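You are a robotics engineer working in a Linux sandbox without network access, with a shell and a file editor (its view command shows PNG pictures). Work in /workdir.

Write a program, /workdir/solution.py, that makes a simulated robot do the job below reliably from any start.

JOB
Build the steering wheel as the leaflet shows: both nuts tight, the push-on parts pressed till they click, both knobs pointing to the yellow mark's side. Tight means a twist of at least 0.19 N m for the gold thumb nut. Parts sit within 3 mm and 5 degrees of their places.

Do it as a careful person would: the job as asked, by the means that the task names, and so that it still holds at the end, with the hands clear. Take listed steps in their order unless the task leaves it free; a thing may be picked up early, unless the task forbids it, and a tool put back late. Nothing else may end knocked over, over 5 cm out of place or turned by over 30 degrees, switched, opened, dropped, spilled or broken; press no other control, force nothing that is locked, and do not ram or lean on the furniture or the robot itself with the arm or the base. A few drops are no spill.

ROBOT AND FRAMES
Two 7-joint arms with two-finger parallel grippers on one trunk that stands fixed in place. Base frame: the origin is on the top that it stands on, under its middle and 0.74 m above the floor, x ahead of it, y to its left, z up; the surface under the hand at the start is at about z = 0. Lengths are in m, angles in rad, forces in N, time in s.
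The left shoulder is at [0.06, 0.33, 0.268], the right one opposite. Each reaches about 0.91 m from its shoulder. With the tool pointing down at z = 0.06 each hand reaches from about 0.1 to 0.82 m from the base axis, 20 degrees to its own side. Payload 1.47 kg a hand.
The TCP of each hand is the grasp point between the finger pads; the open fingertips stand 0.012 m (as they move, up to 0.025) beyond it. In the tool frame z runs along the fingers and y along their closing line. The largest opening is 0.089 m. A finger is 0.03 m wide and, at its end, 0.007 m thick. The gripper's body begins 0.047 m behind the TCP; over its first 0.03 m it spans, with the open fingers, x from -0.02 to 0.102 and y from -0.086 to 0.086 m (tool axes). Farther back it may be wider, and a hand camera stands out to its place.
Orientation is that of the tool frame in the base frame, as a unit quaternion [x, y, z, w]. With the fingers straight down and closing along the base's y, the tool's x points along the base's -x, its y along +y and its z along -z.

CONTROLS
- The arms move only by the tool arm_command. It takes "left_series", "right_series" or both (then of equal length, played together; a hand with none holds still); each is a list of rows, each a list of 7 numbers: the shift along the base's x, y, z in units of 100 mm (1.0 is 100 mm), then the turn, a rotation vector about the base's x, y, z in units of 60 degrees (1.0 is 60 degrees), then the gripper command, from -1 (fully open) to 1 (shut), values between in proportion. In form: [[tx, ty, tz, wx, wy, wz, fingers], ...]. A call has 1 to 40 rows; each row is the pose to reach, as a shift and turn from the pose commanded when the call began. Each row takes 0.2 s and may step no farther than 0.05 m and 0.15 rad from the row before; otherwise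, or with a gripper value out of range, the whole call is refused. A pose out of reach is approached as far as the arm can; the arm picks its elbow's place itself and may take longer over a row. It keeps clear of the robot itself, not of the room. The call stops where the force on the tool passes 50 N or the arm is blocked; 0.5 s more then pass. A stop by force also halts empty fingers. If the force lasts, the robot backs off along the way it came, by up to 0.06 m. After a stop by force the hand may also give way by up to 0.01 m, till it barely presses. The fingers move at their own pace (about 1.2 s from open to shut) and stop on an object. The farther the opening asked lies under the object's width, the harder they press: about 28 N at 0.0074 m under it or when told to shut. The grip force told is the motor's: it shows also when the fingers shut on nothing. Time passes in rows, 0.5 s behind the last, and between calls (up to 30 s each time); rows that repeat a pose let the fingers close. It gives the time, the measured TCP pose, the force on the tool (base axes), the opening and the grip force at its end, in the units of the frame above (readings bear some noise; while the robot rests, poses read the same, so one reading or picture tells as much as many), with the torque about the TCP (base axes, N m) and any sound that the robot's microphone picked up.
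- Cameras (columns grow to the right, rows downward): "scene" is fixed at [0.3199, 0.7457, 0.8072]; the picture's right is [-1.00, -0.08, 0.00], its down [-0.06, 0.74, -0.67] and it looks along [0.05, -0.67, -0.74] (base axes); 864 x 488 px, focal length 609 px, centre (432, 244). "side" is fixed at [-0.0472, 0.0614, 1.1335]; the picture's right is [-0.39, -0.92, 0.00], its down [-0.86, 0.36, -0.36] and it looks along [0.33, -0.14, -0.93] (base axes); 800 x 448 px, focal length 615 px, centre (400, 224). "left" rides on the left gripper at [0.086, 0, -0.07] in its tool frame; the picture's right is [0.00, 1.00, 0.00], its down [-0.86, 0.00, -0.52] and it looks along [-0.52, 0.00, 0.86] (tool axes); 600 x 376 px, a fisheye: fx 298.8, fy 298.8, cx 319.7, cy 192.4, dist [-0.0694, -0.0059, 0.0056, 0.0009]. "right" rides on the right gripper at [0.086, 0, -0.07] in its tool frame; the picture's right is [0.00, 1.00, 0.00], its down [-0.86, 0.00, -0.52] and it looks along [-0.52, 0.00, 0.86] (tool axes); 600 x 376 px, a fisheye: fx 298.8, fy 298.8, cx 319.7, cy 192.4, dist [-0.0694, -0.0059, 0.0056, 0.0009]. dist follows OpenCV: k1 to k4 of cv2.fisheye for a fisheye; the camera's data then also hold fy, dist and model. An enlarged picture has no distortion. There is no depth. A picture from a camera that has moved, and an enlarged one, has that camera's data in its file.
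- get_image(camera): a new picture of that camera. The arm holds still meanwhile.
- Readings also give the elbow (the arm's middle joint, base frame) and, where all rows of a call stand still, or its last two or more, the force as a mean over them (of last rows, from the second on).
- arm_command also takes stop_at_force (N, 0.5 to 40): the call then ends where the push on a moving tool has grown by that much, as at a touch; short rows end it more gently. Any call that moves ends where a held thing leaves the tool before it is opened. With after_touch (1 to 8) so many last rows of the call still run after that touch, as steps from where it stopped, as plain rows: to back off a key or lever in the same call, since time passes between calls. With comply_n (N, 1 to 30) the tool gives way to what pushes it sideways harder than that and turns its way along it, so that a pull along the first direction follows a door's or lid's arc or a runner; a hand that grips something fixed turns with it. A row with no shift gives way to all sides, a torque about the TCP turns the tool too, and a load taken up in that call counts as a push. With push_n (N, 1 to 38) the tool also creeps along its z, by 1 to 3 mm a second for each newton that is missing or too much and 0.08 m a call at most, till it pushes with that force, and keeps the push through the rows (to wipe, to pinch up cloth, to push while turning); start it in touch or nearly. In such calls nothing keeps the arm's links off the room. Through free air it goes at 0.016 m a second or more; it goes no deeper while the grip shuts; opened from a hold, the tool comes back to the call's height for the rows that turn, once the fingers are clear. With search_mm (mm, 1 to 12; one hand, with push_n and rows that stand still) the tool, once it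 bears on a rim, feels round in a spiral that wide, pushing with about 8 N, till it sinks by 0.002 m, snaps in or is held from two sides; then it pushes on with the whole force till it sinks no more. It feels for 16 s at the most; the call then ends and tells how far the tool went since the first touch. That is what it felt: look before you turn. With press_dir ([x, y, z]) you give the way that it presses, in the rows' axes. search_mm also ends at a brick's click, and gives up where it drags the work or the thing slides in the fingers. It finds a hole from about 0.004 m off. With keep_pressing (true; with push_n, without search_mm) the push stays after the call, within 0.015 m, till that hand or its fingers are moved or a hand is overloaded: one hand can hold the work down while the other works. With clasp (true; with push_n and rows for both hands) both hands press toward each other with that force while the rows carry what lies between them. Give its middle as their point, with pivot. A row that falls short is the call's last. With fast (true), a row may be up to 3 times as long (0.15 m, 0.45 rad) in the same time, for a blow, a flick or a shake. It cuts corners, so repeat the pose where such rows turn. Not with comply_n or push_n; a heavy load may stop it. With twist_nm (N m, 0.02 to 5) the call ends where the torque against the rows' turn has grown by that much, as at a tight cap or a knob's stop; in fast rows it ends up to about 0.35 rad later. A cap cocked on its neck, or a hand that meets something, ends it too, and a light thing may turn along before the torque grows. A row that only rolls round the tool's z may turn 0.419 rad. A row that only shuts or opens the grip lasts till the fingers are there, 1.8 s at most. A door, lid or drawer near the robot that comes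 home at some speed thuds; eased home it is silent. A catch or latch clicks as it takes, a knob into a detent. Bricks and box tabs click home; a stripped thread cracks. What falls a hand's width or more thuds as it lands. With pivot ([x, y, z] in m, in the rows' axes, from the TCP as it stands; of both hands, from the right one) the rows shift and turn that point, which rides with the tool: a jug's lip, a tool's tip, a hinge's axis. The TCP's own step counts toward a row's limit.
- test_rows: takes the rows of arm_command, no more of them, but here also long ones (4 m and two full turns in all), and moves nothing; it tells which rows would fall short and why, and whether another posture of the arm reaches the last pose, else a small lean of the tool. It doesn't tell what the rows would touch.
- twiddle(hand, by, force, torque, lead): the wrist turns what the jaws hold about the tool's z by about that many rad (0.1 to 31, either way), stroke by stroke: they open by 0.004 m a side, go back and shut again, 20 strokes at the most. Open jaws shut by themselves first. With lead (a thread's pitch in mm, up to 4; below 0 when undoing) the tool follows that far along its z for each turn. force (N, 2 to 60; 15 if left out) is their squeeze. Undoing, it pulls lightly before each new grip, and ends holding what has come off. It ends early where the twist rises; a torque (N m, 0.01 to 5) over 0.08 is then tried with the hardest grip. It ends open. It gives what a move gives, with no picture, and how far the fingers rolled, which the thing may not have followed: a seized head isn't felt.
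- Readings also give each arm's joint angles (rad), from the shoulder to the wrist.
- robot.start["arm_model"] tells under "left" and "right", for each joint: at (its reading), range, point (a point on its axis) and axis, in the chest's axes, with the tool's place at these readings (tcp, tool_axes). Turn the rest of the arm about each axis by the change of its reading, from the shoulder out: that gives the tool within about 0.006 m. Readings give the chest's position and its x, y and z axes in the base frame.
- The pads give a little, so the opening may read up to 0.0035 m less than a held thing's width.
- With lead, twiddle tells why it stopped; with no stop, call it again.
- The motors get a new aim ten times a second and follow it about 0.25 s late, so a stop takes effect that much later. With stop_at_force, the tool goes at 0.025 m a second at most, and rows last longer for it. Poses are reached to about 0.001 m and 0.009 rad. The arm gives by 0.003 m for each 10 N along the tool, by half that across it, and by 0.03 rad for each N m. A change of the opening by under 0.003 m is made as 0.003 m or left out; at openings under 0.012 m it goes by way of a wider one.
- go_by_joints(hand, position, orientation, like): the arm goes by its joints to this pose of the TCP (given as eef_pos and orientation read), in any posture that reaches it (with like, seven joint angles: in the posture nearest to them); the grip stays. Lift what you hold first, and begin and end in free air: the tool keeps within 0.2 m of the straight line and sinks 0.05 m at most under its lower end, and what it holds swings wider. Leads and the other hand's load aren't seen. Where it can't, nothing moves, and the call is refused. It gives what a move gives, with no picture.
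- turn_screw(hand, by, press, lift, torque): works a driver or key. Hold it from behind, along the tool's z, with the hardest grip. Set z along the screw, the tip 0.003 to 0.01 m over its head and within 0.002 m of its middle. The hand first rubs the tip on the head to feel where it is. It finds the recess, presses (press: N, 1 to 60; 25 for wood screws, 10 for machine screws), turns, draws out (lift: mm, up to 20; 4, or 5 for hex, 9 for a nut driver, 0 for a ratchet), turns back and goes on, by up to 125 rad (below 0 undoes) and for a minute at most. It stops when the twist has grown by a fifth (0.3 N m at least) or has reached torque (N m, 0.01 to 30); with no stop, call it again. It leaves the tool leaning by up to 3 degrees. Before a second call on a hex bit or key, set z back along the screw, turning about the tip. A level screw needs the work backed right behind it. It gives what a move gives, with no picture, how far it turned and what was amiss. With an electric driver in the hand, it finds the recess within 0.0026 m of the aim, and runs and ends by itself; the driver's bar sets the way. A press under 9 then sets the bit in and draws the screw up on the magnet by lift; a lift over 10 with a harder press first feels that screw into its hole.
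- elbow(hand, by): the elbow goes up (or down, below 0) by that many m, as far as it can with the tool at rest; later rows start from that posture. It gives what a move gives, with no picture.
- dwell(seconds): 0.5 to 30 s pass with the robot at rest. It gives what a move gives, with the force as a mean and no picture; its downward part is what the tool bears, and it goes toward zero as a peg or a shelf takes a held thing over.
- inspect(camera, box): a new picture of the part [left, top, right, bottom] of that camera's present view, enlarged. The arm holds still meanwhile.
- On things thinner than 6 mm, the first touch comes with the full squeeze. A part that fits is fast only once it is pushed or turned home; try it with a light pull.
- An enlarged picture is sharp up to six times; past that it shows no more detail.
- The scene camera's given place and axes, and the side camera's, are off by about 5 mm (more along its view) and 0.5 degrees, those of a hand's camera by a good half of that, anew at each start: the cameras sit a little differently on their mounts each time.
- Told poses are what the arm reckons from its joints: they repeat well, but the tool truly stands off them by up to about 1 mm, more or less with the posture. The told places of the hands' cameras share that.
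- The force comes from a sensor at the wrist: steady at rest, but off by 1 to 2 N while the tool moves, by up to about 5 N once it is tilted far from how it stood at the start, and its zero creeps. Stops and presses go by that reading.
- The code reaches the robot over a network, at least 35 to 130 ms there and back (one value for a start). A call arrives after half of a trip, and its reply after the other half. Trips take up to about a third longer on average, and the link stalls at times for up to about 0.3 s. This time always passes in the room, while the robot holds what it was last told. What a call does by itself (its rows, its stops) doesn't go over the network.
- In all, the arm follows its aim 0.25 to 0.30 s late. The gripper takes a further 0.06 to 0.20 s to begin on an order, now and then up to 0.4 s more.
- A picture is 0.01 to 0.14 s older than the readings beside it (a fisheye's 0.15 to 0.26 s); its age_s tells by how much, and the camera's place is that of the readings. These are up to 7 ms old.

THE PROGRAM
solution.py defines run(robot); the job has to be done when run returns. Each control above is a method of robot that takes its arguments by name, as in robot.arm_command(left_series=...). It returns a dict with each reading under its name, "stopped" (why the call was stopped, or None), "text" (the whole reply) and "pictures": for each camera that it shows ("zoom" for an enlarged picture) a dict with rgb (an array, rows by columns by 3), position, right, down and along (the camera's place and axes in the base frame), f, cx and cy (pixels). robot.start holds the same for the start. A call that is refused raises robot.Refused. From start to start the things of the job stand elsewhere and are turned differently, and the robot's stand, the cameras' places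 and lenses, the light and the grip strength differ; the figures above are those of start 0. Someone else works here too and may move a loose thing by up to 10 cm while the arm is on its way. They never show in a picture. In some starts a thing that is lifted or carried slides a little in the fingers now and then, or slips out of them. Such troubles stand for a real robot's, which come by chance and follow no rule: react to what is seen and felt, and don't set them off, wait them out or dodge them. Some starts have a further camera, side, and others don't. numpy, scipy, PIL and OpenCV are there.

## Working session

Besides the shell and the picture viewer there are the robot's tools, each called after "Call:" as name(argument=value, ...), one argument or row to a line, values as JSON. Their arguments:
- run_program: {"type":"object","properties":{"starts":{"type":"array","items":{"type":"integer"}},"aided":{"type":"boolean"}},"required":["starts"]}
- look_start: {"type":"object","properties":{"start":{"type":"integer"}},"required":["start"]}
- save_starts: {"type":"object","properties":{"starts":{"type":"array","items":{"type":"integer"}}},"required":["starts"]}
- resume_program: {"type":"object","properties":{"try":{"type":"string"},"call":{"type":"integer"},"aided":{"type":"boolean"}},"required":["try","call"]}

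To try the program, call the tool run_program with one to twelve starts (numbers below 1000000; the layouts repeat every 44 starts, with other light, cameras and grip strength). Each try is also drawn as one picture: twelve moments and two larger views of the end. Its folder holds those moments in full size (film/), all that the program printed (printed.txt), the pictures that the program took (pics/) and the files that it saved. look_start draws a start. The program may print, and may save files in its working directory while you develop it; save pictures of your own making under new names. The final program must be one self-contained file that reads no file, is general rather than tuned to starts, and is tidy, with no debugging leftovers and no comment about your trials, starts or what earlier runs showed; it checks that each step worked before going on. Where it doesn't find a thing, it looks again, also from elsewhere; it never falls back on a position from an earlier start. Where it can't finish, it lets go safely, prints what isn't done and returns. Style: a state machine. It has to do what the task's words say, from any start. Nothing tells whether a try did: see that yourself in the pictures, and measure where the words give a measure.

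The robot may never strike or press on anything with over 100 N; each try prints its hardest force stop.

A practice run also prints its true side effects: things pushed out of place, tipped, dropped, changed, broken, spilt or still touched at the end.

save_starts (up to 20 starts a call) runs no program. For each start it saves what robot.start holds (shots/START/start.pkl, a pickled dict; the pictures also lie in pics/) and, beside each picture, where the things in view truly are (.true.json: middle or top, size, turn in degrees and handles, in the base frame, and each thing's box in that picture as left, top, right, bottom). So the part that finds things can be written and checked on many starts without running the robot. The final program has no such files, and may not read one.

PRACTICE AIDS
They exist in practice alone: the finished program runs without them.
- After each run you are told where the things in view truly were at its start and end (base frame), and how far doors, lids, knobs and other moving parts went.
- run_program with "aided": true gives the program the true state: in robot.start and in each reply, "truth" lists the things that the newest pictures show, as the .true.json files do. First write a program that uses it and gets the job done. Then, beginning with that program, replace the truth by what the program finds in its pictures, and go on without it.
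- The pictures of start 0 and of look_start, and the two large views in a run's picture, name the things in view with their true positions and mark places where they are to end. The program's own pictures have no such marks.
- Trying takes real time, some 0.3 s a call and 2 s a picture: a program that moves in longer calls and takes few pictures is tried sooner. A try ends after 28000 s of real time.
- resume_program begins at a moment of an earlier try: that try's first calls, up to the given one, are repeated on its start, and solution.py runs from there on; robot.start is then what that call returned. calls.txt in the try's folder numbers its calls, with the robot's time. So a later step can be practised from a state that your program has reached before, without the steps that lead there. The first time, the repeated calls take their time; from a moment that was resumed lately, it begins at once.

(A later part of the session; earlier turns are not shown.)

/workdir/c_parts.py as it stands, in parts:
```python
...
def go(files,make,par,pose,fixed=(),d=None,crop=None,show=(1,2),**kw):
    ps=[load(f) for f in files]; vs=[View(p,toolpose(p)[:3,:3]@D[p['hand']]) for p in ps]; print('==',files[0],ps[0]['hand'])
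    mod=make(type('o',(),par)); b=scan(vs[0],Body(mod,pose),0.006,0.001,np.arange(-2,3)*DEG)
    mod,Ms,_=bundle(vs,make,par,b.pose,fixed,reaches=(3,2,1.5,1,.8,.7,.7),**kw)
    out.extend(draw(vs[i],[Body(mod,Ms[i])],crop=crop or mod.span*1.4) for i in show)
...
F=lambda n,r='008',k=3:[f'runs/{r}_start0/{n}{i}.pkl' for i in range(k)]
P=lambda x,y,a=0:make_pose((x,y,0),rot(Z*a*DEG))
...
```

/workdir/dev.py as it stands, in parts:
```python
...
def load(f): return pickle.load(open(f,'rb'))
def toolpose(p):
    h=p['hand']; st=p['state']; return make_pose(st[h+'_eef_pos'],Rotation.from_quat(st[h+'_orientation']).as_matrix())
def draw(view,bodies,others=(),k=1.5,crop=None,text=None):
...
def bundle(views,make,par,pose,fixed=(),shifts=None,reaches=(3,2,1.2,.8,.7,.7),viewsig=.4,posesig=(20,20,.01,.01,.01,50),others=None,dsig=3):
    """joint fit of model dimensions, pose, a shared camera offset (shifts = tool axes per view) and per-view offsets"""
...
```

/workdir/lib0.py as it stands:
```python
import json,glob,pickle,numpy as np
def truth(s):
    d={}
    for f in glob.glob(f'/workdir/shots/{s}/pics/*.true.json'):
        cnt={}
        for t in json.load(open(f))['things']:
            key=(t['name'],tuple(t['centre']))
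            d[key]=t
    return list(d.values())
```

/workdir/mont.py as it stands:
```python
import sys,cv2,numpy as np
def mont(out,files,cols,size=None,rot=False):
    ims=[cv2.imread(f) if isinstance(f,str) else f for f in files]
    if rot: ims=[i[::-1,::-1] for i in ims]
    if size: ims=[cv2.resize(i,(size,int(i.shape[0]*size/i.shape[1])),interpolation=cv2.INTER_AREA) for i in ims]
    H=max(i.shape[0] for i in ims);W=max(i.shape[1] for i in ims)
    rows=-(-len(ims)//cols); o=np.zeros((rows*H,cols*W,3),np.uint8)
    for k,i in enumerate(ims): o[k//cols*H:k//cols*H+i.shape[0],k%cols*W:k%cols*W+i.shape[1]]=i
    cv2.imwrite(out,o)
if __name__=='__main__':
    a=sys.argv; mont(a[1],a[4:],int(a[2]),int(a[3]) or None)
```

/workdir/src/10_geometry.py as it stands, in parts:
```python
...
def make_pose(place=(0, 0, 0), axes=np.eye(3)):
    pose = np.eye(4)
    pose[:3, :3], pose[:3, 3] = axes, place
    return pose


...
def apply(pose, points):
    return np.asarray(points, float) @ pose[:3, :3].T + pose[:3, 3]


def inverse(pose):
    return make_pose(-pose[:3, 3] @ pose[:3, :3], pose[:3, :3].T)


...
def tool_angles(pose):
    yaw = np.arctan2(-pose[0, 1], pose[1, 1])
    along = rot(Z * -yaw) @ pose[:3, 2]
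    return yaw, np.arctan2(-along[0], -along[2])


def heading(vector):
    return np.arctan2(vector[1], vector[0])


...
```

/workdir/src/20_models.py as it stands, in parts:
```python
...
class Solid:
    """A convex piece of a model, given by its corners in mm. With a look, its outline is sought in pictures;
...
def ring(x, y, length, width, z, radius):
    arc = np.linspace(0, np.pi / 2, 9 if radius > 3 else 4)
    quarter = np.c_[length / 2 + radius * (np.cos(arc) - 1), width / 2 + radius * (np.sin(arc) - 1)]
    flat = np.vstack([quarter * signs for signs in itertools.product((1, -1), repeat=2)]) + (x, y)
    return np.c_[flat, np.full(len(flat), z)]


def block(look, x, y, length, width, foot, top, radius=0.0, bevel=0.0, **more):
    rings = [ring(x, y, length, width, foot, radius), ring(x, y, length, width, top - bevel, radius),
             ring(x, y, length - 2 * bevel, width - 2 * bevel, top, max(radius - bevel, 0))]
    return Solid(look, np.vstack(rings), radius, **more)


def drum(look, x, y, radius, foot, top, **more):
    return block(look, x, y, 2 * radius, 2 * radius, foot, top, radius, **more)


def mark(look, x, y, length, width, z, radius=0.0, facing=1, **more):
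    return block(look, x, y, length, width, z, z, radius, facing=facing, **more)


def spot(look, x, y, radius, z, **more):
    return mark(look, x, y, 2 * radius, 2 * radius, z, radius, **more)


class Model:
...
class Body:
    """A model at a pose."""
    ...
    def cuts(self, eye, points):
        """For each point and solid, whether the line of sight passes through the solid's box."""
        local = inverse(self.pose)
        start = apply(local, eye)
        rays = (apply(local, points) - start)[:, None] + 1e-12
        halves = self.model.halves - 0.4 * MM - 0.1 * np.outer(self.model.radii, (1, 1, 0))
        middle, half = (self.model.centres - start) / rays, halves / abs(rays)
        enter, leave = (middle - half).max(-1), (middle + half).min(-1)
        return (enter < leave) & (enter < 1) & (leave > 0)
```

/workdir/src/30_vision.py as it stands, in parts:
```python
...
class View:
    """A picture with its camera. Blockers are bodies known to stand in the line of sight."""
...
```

View /workdir/v/a.png

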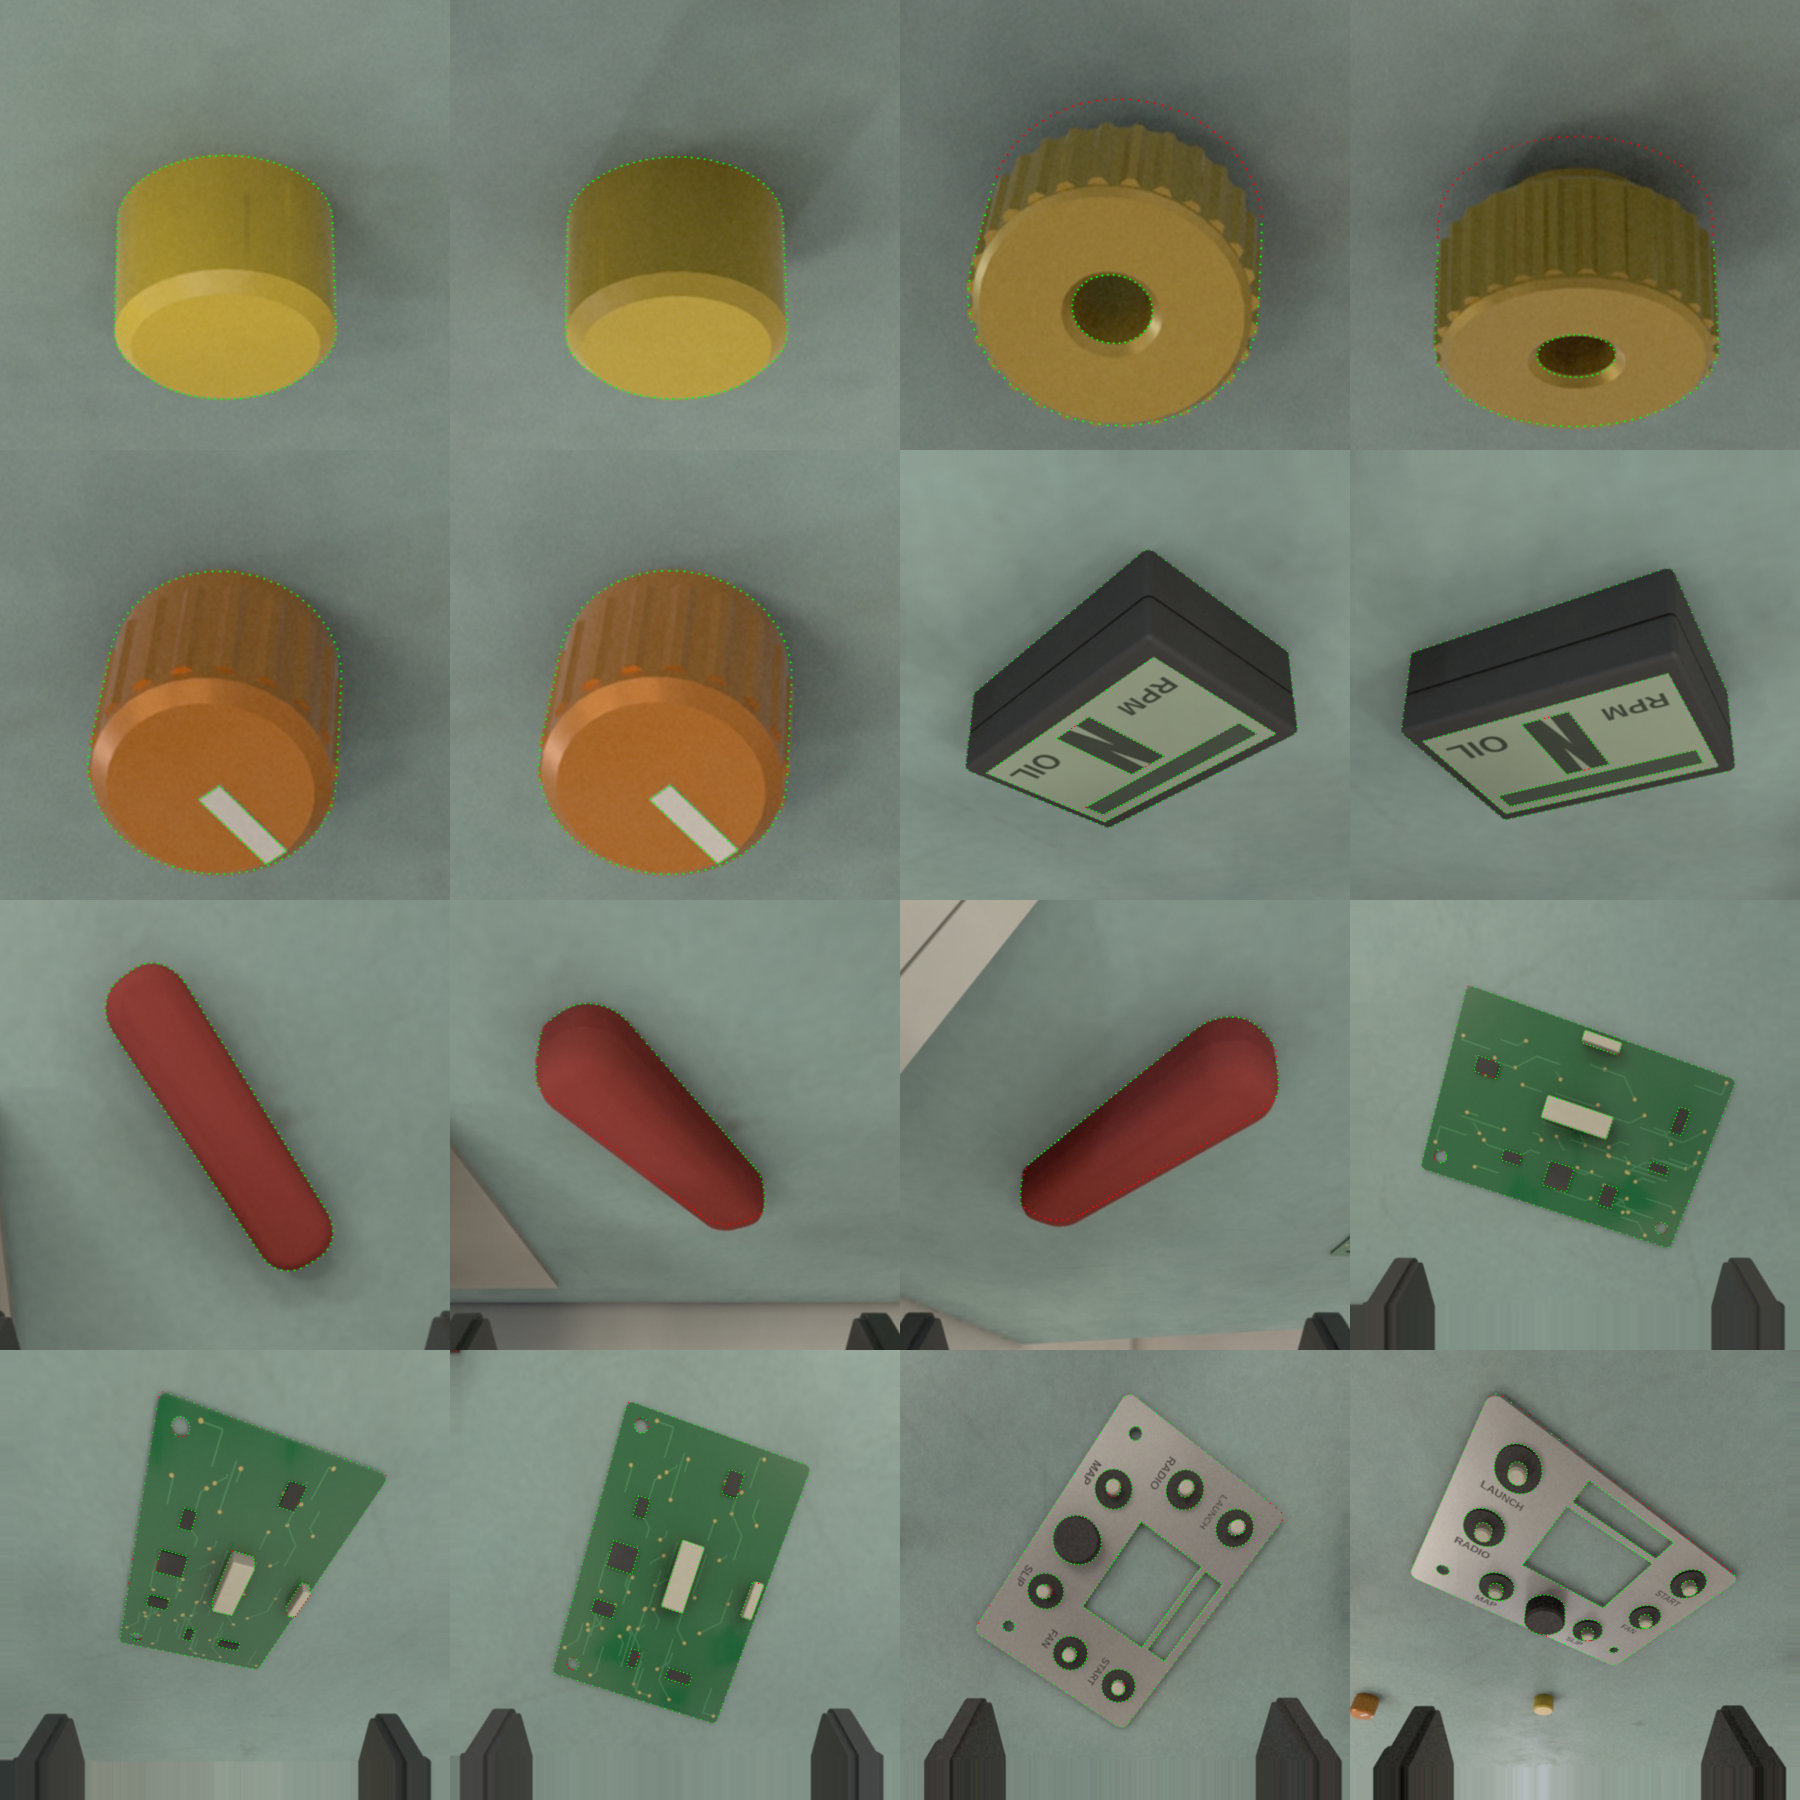

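```bash
cd /workdir && cat > c_fing.py <<'E'
from dev import *
G=(0,10,20,30,40,55,70,88); ps=[load(f'runs/008_start0/fing{g}.pkl') for g in G]
print([(p['hand'],p['state'][p['hand']+'_finger_gap']) for p in ps])
def tipat(gap): return np.interp(gap,[0,15,30,40,55,70,80,88.8],[23.8,24.4,24.4,23.9,21.5,18.2,15.1,11.6])
out=[]
for p,G_ in zip(ps,G):
    gap=p['state'][p['hand']+'_finger_gap']*1e3; t=tipat(gap)
    def fing(g):
        S=[]
        for s in(1,-1):
            q=ring(0,g.t-19,g.w,38,0,g.r)
            S.append(Solid('dark',np.vstack([np.c_[q[:,0],np.full(len(q),s*y),q[:,1]] for y in(g.i,g.i+g.th)])))
            S.append(block('dark',0,s*(g.i+g.cy/2+6),g.cw,g.cy,g.t-45,g.t-g.cz))
        return Model(*S)
    if G_ in(20,55,88):
        v=View(p); mod,Ms,_=bundle([v],fing,dict(t=t,w=30.5,r=2,i=gap/2,th=6.5,cw=16,cy=8,cz=7),toolpose(p),['t','i'],reaches=(4,3,2,1.5,1,.7,.7,.7),posesig=(5,5,5,.01,.01,.01),viewsig=.01)
        print('   delta',-apply(inverse(toolpose(p)),Ms[0][:3,3])*1e3); out.append(draw(v,[Body(mod,Ms[0])]))
mont('v/b.png',out,3,660)
E
python c_fing.py; python - <<'E'
import re
s=open('/workdir/c_parts.py').read().split("go(F('cap')")[0]+'''
go(F('nut'),lambda g:Model(drum('yellow',0,0,g.r,g.h0,g.h,bevel=g.b),drum('yellow',0,0,g.r0,0,g.h0),spot('dark',0,0,g.rh,g.h-.6)),dict(r=11.6,h=15,b=1.2,rh=3.3,h0=5,r0=7),P(.2417,-.3352),crop=.02)
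def grip(g):
    return Model(Solid('red',np.vstack([ring(0,0,getattr(g,f'w{k}'),getattr(g,f'l{k}'),z,getattr(g,f'w{k}')*g.r) for k,z in enumerate((0,6,12,17,20))])))
par=dict(r=.44)
for k,(w,l) in enumerate([(26.4,114),(29,116),(29,116),(26,113),(18,105)]): par.update({f'w{k}':w,f'l{k}':l})
go(F('grip'),grip,par,P(.57036,.22068,122.8),['r'],show=(0,1,2))
mont('v/a.png',out+[cv2.resize(cv2.imread(f'runs/014_start0/b{i}.png'),(450,450)) for i in range(5)],5,390)
'''
open('/workdir/c_parts2.py','w').write(s)
E
python c_parts2.py; python mont.py v/c.png 1 1950 v/a.png v/b.png
```

```text
[('right', 0.0), ('right', 0.01), ('right', 0.02), ('right', 0.03), ('right', 0.04), ('right', 0.0548), ('right', 0.0699), ('right', 0.0888)]
w=29.36(1.09), r=-0.83(0.45), th=6.95(0.10), cw=14.91(1.35), cy=7.93(0.23), cz=8.90(0.75)
  pose [201.36 -28.21  40.89] [ -0.18 179.88  -0.36] delta [0. 0. 0.] view sd [0. 0. 0.]
   delta [ 1.57 -2.69  0.59]
w=28.97(0.39), r=-0.60(0.18), th=7.12(0.11), cw=14.73(1.11), cy=7.96(0.30), cz=9.38(0.62)
  pose [201.72 -26.96  40.59] [ -0.18 179.88   0.54] delta [0. 0. 0.] view sd [0. 0. 0.]
   delta [ 1.73 -2.84  0.57]
w=28.78(0.26), r=-0.66(0.11), th=8.18(0.15), cw=17.02(0.75), cy=7.19(0.29), cz=7.73(0.61)
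  pose [202.65 -27.19  40.44] [   0.   -179.89    0.  ] delta [0. 0. 0.] view sd [0. 0. 0.]
   delta [ 2.05 -2.71  0.24]
== runs/008_start0/nut0.pkl right
r=12.16(0.06), h=14.65(0.61), b=1.37(0.59), rh=3.30(2.00), h0=4.41(0.46), r0=7.76(0.55)
  pose [ 241.72 -335.17   -0.  ] [-0.  -0.   0.1] delta [0. 0. 0.] view sd [0.19 0.09 0.11]
== runs/008_start0/grip0.pkl left
w0=26.87(0.17), l0=114.78(0.33), w1=28.93(0.16), l1=117.40(0.27), w2=28.51(0.59), l2=116.53(0.26), w3=27.75(0.11), l3=113.83(0.25), w4=22.10(0.22), l4=108.00(0.61)
  pose [570.49 220.94   0.  ] [ -0.    -0.   122.82] delta [0. 0. 0.] view sd [0.29 0.33 0.35]
```

View /workdir/v/c.png

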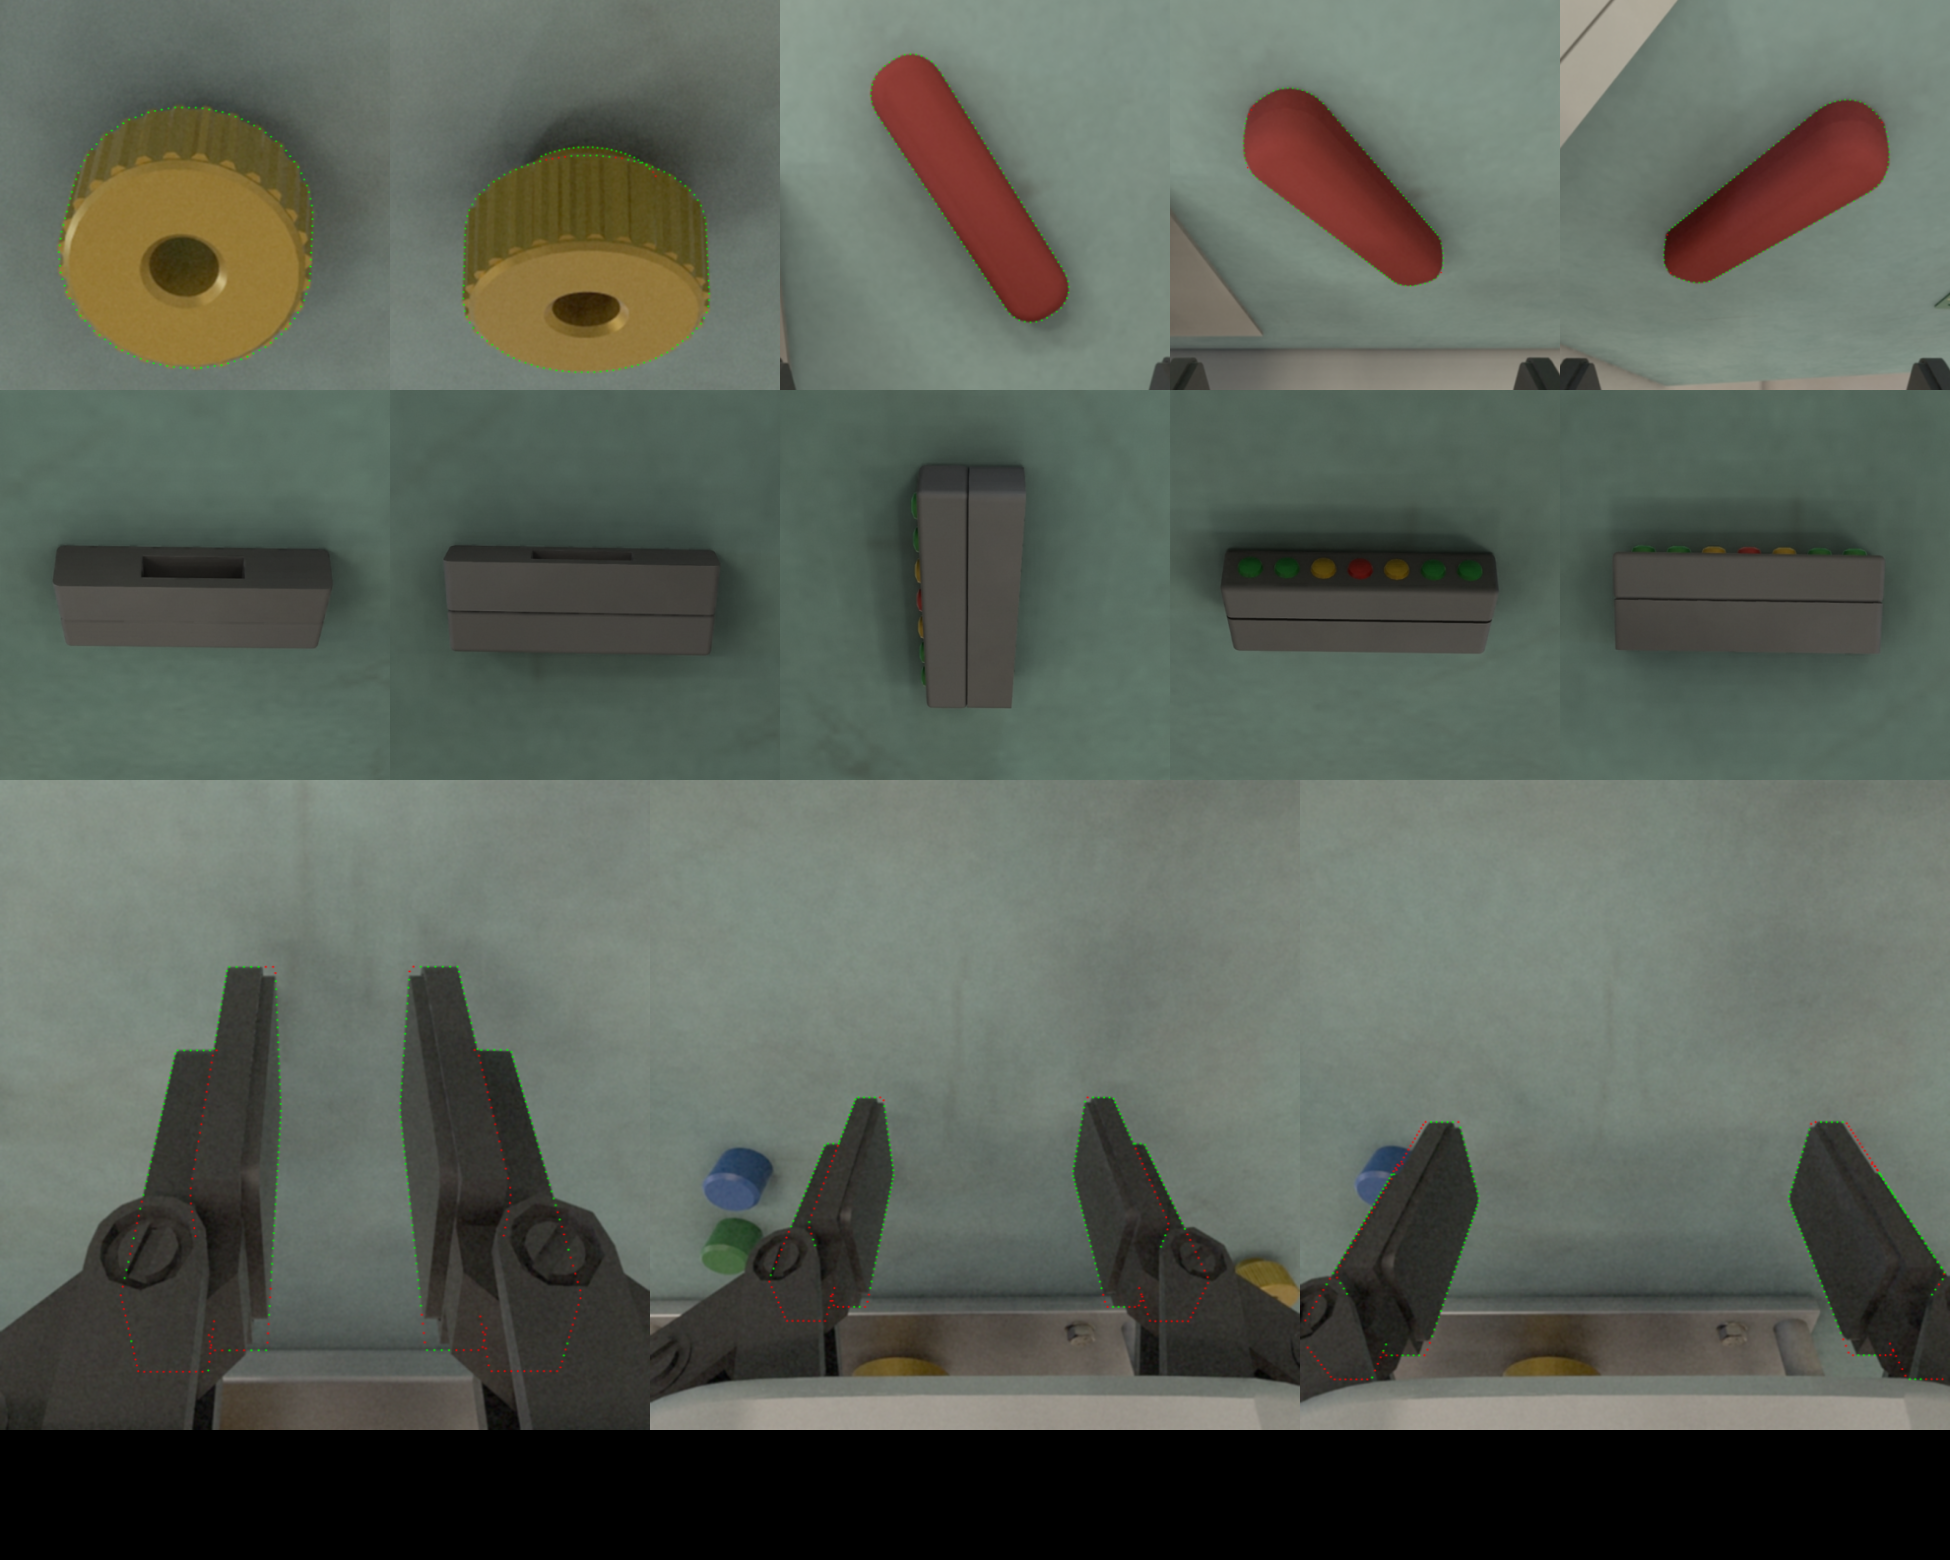

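```bash
cd /workdir && cat > src/25_parts.py <<'E'
# The wheel's own frame: x to the right, y toward the yellow mark, z up from the table. Parts stand on z = 0.
PLATE_EDGE = [(0, 74.1), (60, 74), (90, 73.4), (110.4, 71.8), (117.5, 70.7), (122.8, 68.9), (127.2, 65.4), (130, 60.6),
              (132.5, 49.4), (134.7, 22), (134.9, 0), (134.4, -25), (132.8, -45), (130.3, -59), (127.7, -64.2),
              (123.4, -67.4), (112.2, -69.1), (102, -68.8)]
STUDS = [(-66, -40), (66, -40)]
PINS = [(x, y) for x in (-118, 118) for y in (-35, 35)]
STEMS = [(-35, -33), (35, -33), (-58, 36), (-58, 0), (58, 36), (58, 0)]
CHIPS = [(-54, 14, 12, 8), (54, 20, 6, 14), (52, -8, 10, 5), (-28, -28, 10, 6), (0, -30, 14, 14), (30, -32, 8, 12)]
LAMPS = ['green', 'green', 'yellow', 'red', 'yellow', 'green', 'green']
BORED = dict(facing=-1, weight=2)

WHEEL = Model(
    Solid('carbon', [(side * x, y, z) for x, y in PLATE_EDGE for side in (-1, 1) for z in (43, 46)], 12),
    block(None, 0, -66, 196, 10, 40, 48), block(None, 0, 0, 250, 120, 0, 42),
    mark('yellow', 0, 65, 20, 12, 46.2, weight=4),
    mark('light', 0, 0, 162, 112, 66, 4, weight=0.3), mark('dark', 0, 0, 156, 106, 66, 1, weight=0.3),
    *[block(None, x, 0, 3, 112, 46, 66) for x in (-79.5, 79.5)],
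    *[block(None, 0, y, 162, 3, 46, 66) for y in (-54.5, 54.5)],
    *[drum('yellow', x, y, 5.5, 48, 50, weight=2) for x in (-66, 66) for y in (-40, 40)],
    *[drum(None, x, y, 3, 50, 75) for x, y in STUDS], *[drum(None, x, y, 3, 46, 52.9) for x, y in PINS],
    *[spot('light', x, y, 3, 53, weight=2) for x, y in PINS])
BOARD = Model(
    block('green', 0, 0, 150, 100, 0, 2, 2),
    block('plain', 0, 4, 35.8, 11.8, 2, 12, bevel=0.4, weight=2), block('plain', 0, 44, 19.7, 4.8, 2, 10, bevel=0.4, weight=2),
    *[block('plain', *chip, 2, 3.5, weight=1.5) for chip in CHIPS],
    *[spot('any', x, y, 3.6, 0, **BORED) for x, y in STUDS])
FACE = Model(
    block('any', 0, 0, 162, 112, 0, 3, 5), drum('dark', 0, -33, 13, 3, 15, bevel=1),
    *[drum('dark', x, y, 10.5, 3, 5) for x, y in STEMS],
    *[drum('light', x, y, 4, 5, 11, bevel=1, weight=0.5) for x, y in STEMS],
    *[mark('any', 0, y, length, width, z, facing=facing, weight=0.5)
      for y, length, width in ((12, 60, 44), (44, 58, 13)) for z, facing in ((3, 1), (0, -1))])
DISPLAY = Model(
    block('dark', 0, 0, 58, 42, 0, 20, 1, 0.6), mark('light', 0, 0, 52.3, 34.2, 20.1),
    mark('dark', 0, 11.6, 47, 5.6, 20.1), mark('dark', 0, -3.7, 10.2, 20.7, 20.1))
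BAR = Model(
    block('grey', 0, 0, 56, 11, 0, 20, 1.5, 0.5), mark('dark', 0, 0, 20.6, 5.6, 0, facing=-1),
    *[spot(colour, 7.5 * (k - 3), 0, 2.5, 20.3) for k, colour in enumerate(LAMPS)])
NUT = Model(
    drum('yellow', 0, 0, 12.1, 4.5, 15, bevel=1.4), drum('yellow', 0, 0, 7.8, 0, 4.5),
    spot('dark', 0, 0, 3.35, 14.3, weight=2), spot('dark', 0, 0, 3.35, 0.3, **BORED))
GRIP = Model(
    Solid('red', np.vstack([ring(0, 0, width, length, z, 0.44 * width) for z, width, length in
                            ((0, 26.9, 114.8), (6, 29, 117.2), (12, 28.6, 116.4), (17, 27.6, 113.8), (20, 22.1, 108))]), 12),
    *[spot('dark', 0, y, 3.3, 0, **BORED) for y in (-35, 35)])


def cap_model(colour):
    return Model(drum(colour, 0, 0, 9.5, 0, 13, bevel=1.4), spot('dark', 0, 0, 4.3, 0, **BORED))


def knob_model(colour, pointer=True):
    return Model(drum(colour, 0, 0, 10.3, 0, 18, bevel=2.2), spot('dark', 0, 0, 4.3, 0, **BORED),
                 *[mark('pale', 0, 4.25, 2.3, 8.5, 18.1, weight=2)] * pointer)


def fingertip(gap):
    """How far the fingertips stand beyond the TCP at this opening."""
    return np.interp(gap / MM, [0, 15, 30, 40, 55, 70, 80, 88.8], [23.8, 24.4, 24.4, 23.9, 21.5, 18.2, 15.1, 11.6]) * MM


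def hand_model(gap):
    """The gripper in its tool frame. Only the fingers have a look."""
    inner, tip = gap / MM / 2, fingertip(gap) / MM
    elbow = 57 + 0.68 * inner
    solids = [block(None, 3, 0, 52, 104, -85, -45), block(None, 0, 0, 76, 104, -190, -85, 30),
              block(None, 73, 0, 74, 28, -125, -62), block(None, -46, 0, 26, 90, -122, -78)]
    for side in (-1, 1):
        solids += [block('dark', 0, side * (inner + 3.5), 29.6, 7, tip - 37, tip - 0.3),
                   block('dark', 0, side * (inner + 10.5), 15, 7, tip - 45, tip - 8.7),
                   block(None, 0, side * (inner + 11), 30, 16, tip - 52, tip - 37.5),
                   block(None, 0, side * (inner + 5 + elbow) / 2, 30, elbow - inner - 5, -80, tip - 54),
                   block(None, 0, side * (inner + 25), 14, 16, tip - 54, tip - 45)]
    return Model(*solids)


E
cat > c_z.py <<'E'
from dev import *
def calib(ps):
    out=[]
    for p in ps:
        T=toolpose(p); b=Body(hand_model(p['state'][p['hand']+'_finger_gap']),T); m=fit(View(p),b,[.004]*3+[0]*3,.005)
        out.append(-apply(inverse(T),m.body.pose[:3,3])*1e3); print('   ',out[-1],'%.2f'%m.support)
    return np.median(out,0)*MM
if __name__=='__main__':
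    d=calib([load(f'runs/008_start0/fing{g}.pkl') for g in(20,40,55,70,88)])
    ps=[load(f'runs/007_start0/wheel{i}.pkl') for i in range(8)]+[load(f'runs/008_start0/wc{i}{k}.pkl') for i in range(4) for k in range(2)]
    calib(ps[:3])
    for p in ps:
        T=toolpose(p); v=View(p,T[:3,:3]@d,[Body(hand_model(p['state']['right_finger_gap']),T)])
        m=fit(v,Body(WHEEL,make_pose([0.3798,-0.07,0],rot(Z*-90*DEG))),[.003,.003,.003,0,0,.03],.004)
        print(T[:3,3]*1e3,np.array(tool_angles(T))/DEG,m.body.pose[:3,3]*1e3,'%.2f sup %.2f sh %.2f'%(heading(m.body.pose[:,0])/DEG,m.support,m.share))
E
time python c_z.py
```

```text
    [-0. -0. -0.] 0.00
    [-0. -0. -0.] 0.00
    [-0. -0. -0.] 0.00
    [ 0. -0. -0.] 0.00
    [-0. -0. -0.] 0.00
    [-0. -0. -0.] 0.00
    [-0. -0. -0.] 0.00
    [-0. -0. -0.] 0.00
[437.6 -69.4 204.2] [ 0.27 20.62] [379.8 -70.    0. ] -90.00 sup 0.00 sh 0.00
[355.9 -69.9 183.8] [  0.01 -14.25] [379.8 -70.    0. ] -90.00 sup 0.00 sh 0.00
[381.2 -44.7 184.1] [-89.92 -14.3 ] [379.8 -70.    0. ] -90.00 sup 0.00 sh 0.00
[392.3 -68.8 185. ] [-171.96   -8.96] [379.8 -70.    0. ] -90.00 sup 0.00 sh 0.00
[ 380.2 -126.1  173.6] [-89.76  20.7 ] [379.8 -70.    0. ] -90.00 sup 0.00 sh 0.00
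[390.4 -69.7 185.6] [-0.11 -0.23] [379.8 -70.    0. ] -90.00 sup 0.00 sh 0.00
[371.8 -92.6 184. ] [ 68.87 -14.41] [379.8 -70.    0. ] -90.00 sup 0.00 sh 0.00
[402.2 -16.9 253.9] [68.78 20.73] [379.8 -70.    0. ] -90.00 sup 0.00 sh 0.00
[436.5 -70.1 154. ] [-0.07 20.85] [379.8 -70.    0. ] -90.00 sup 0.00 sh 0.00
[436.5 -70.1 154. ] [-0.07 20.85] [379.8 -70.    0. ] -90.00 sup 0.00 sh 0.00
[360.4 -70.  166.9] [ -0.02 -17.02] [379.8 -70.    0. ] -90.00 sup 0.00 sh 0.00
[360.4 -70.  166.9] [ -0.02 -17.02] [379.8 -70.    0. ] -90.00 sup 0.00 sh 0.00
[380.5 -50.3 167. ] [-90.02 -17.25] [379.8 -70.    0. ] -90.00 sup 0.00 sh 0.00
[380.5 -50.3 167. ] [-90.02 -17.25] [379.8 -70.    0. ] -90.00 sup 0.00 sh 0.00
[387.7 -68.7 167.5] [-172.04  -11.74] [379.8 -70.    0. ] -90.00 sup 0.00 sh 0.00
[387.7 -68.7 167.5] [-172.04  -11.74] [379.8 -70.    0. ] -90.00 sup 0.00 sh 0.00
real	0m0.870s
user	0m0.699s
sys	0m0.113s
```

```bash
cd /workdir && sed -i 's/return (enter < leave) & (enter < 1) & (leave > 0)/return (enter < leave) \& (enter < 1) \& (enter > 0)/' src/20_models.py && time python c_z.py
```

```text
    [ 1.82 -2.69  0.54] 0.74
    [ 1.86 -2.39 -0.41] 0.76
    [ 1.92 -2.85 -0.46] 0.75
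    [ 1.96 -2.69 -0.42] 0.72
    [ 2.2  -2.73 -0.67] 0.68
    [ 2.   -2.7  -0.12] 0.67
    [ 1.74 -2.71 -1.18] 0.67
    [ 0.96 -3.72 -1.06] 0.69
[437.6 -69.4 204.2] [ 0.27 20.62] [379.86 -70.48  -1.35] -89.83 sup 0.96 sh 1.00
[355.9 -69.9 183.8] [  0.01 -14.25] [379.41 -70.38  -0.76] -89.83 sup 0.82 sh 1.00
[381.2 -44.7 184.1] [-89.92 -14.3 ] [379.59 -69.79  -1.61] -89.76 sup 0.82 sh 0.86
[392.3 -68.8 185. ] [-171.96   -8.96] [379.82 -70.27  -1.75] -89.85 sup 0.81 sh 1.00
[ 380.2 -126.1  173.6] [-89.76  20.7 ] [380.18 -70.79  -1.28] -89.90 sup 0.93 sh 1.00
[390.4 -69.7 185.6] [-0.11 -0.23] [380.13 -70.08  -0.01] -89.85 sup 0.89 sh 1.00
[371.8 -92.6 184. ] [ 68.87 -14.41] [380.01 -70.52  -0.03] -89.98 sup 0.90 sh 0.90
[402.2 -16.9 253.9] [68.78 20.73] [380.86 -69.43   0.55] -89.93 sup 0.97 sh 1.00
[436.5 -70.1 154. ] [-0.07 20.85] [379.21 -70.37  -2.72] -89.83 sup 0.89 sh 0.24
[436.5 -70.1 154. ] [-0.07 20.85] [378.82 -69.91  -1.32] -89.76 sup 0.90 sh 0.23
[360.4 -70.  166.9] [ -0.02 -17.02] [379.6  -70.27  -2.02] -89.73 sup 0.83 sh 0.26
[360.4 -70.  166.9] [ -0.02 -17.02] [378.46 -69.6   -0.23] -89.90 sup 0.80 sh 0.27
[380.5 -50.3 167. ] [-90.02 -17.25] [379.18 -69.44  -2.07] -89.74 sup 0.76 sh 0.26
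[380.5 -50.3 167. ] [-90.02 -17.25] [379.11 -69.49  -1.97] -89.67 sup 0.86 sh 0.17
[387.7 -68.7 167.5] [-172.04  -11.74] [378.74 -69.2   -3.03] -90.05 sup 0.70 sh 0.25
[387.7 -68.7 167.5] [-172.04  -11.74] [379.79 -69.98  -2.25] -89.74 sup 0.70 sh 0.26
real	0m1.156s
user	0m1.252s
sys	0m0.066s
```

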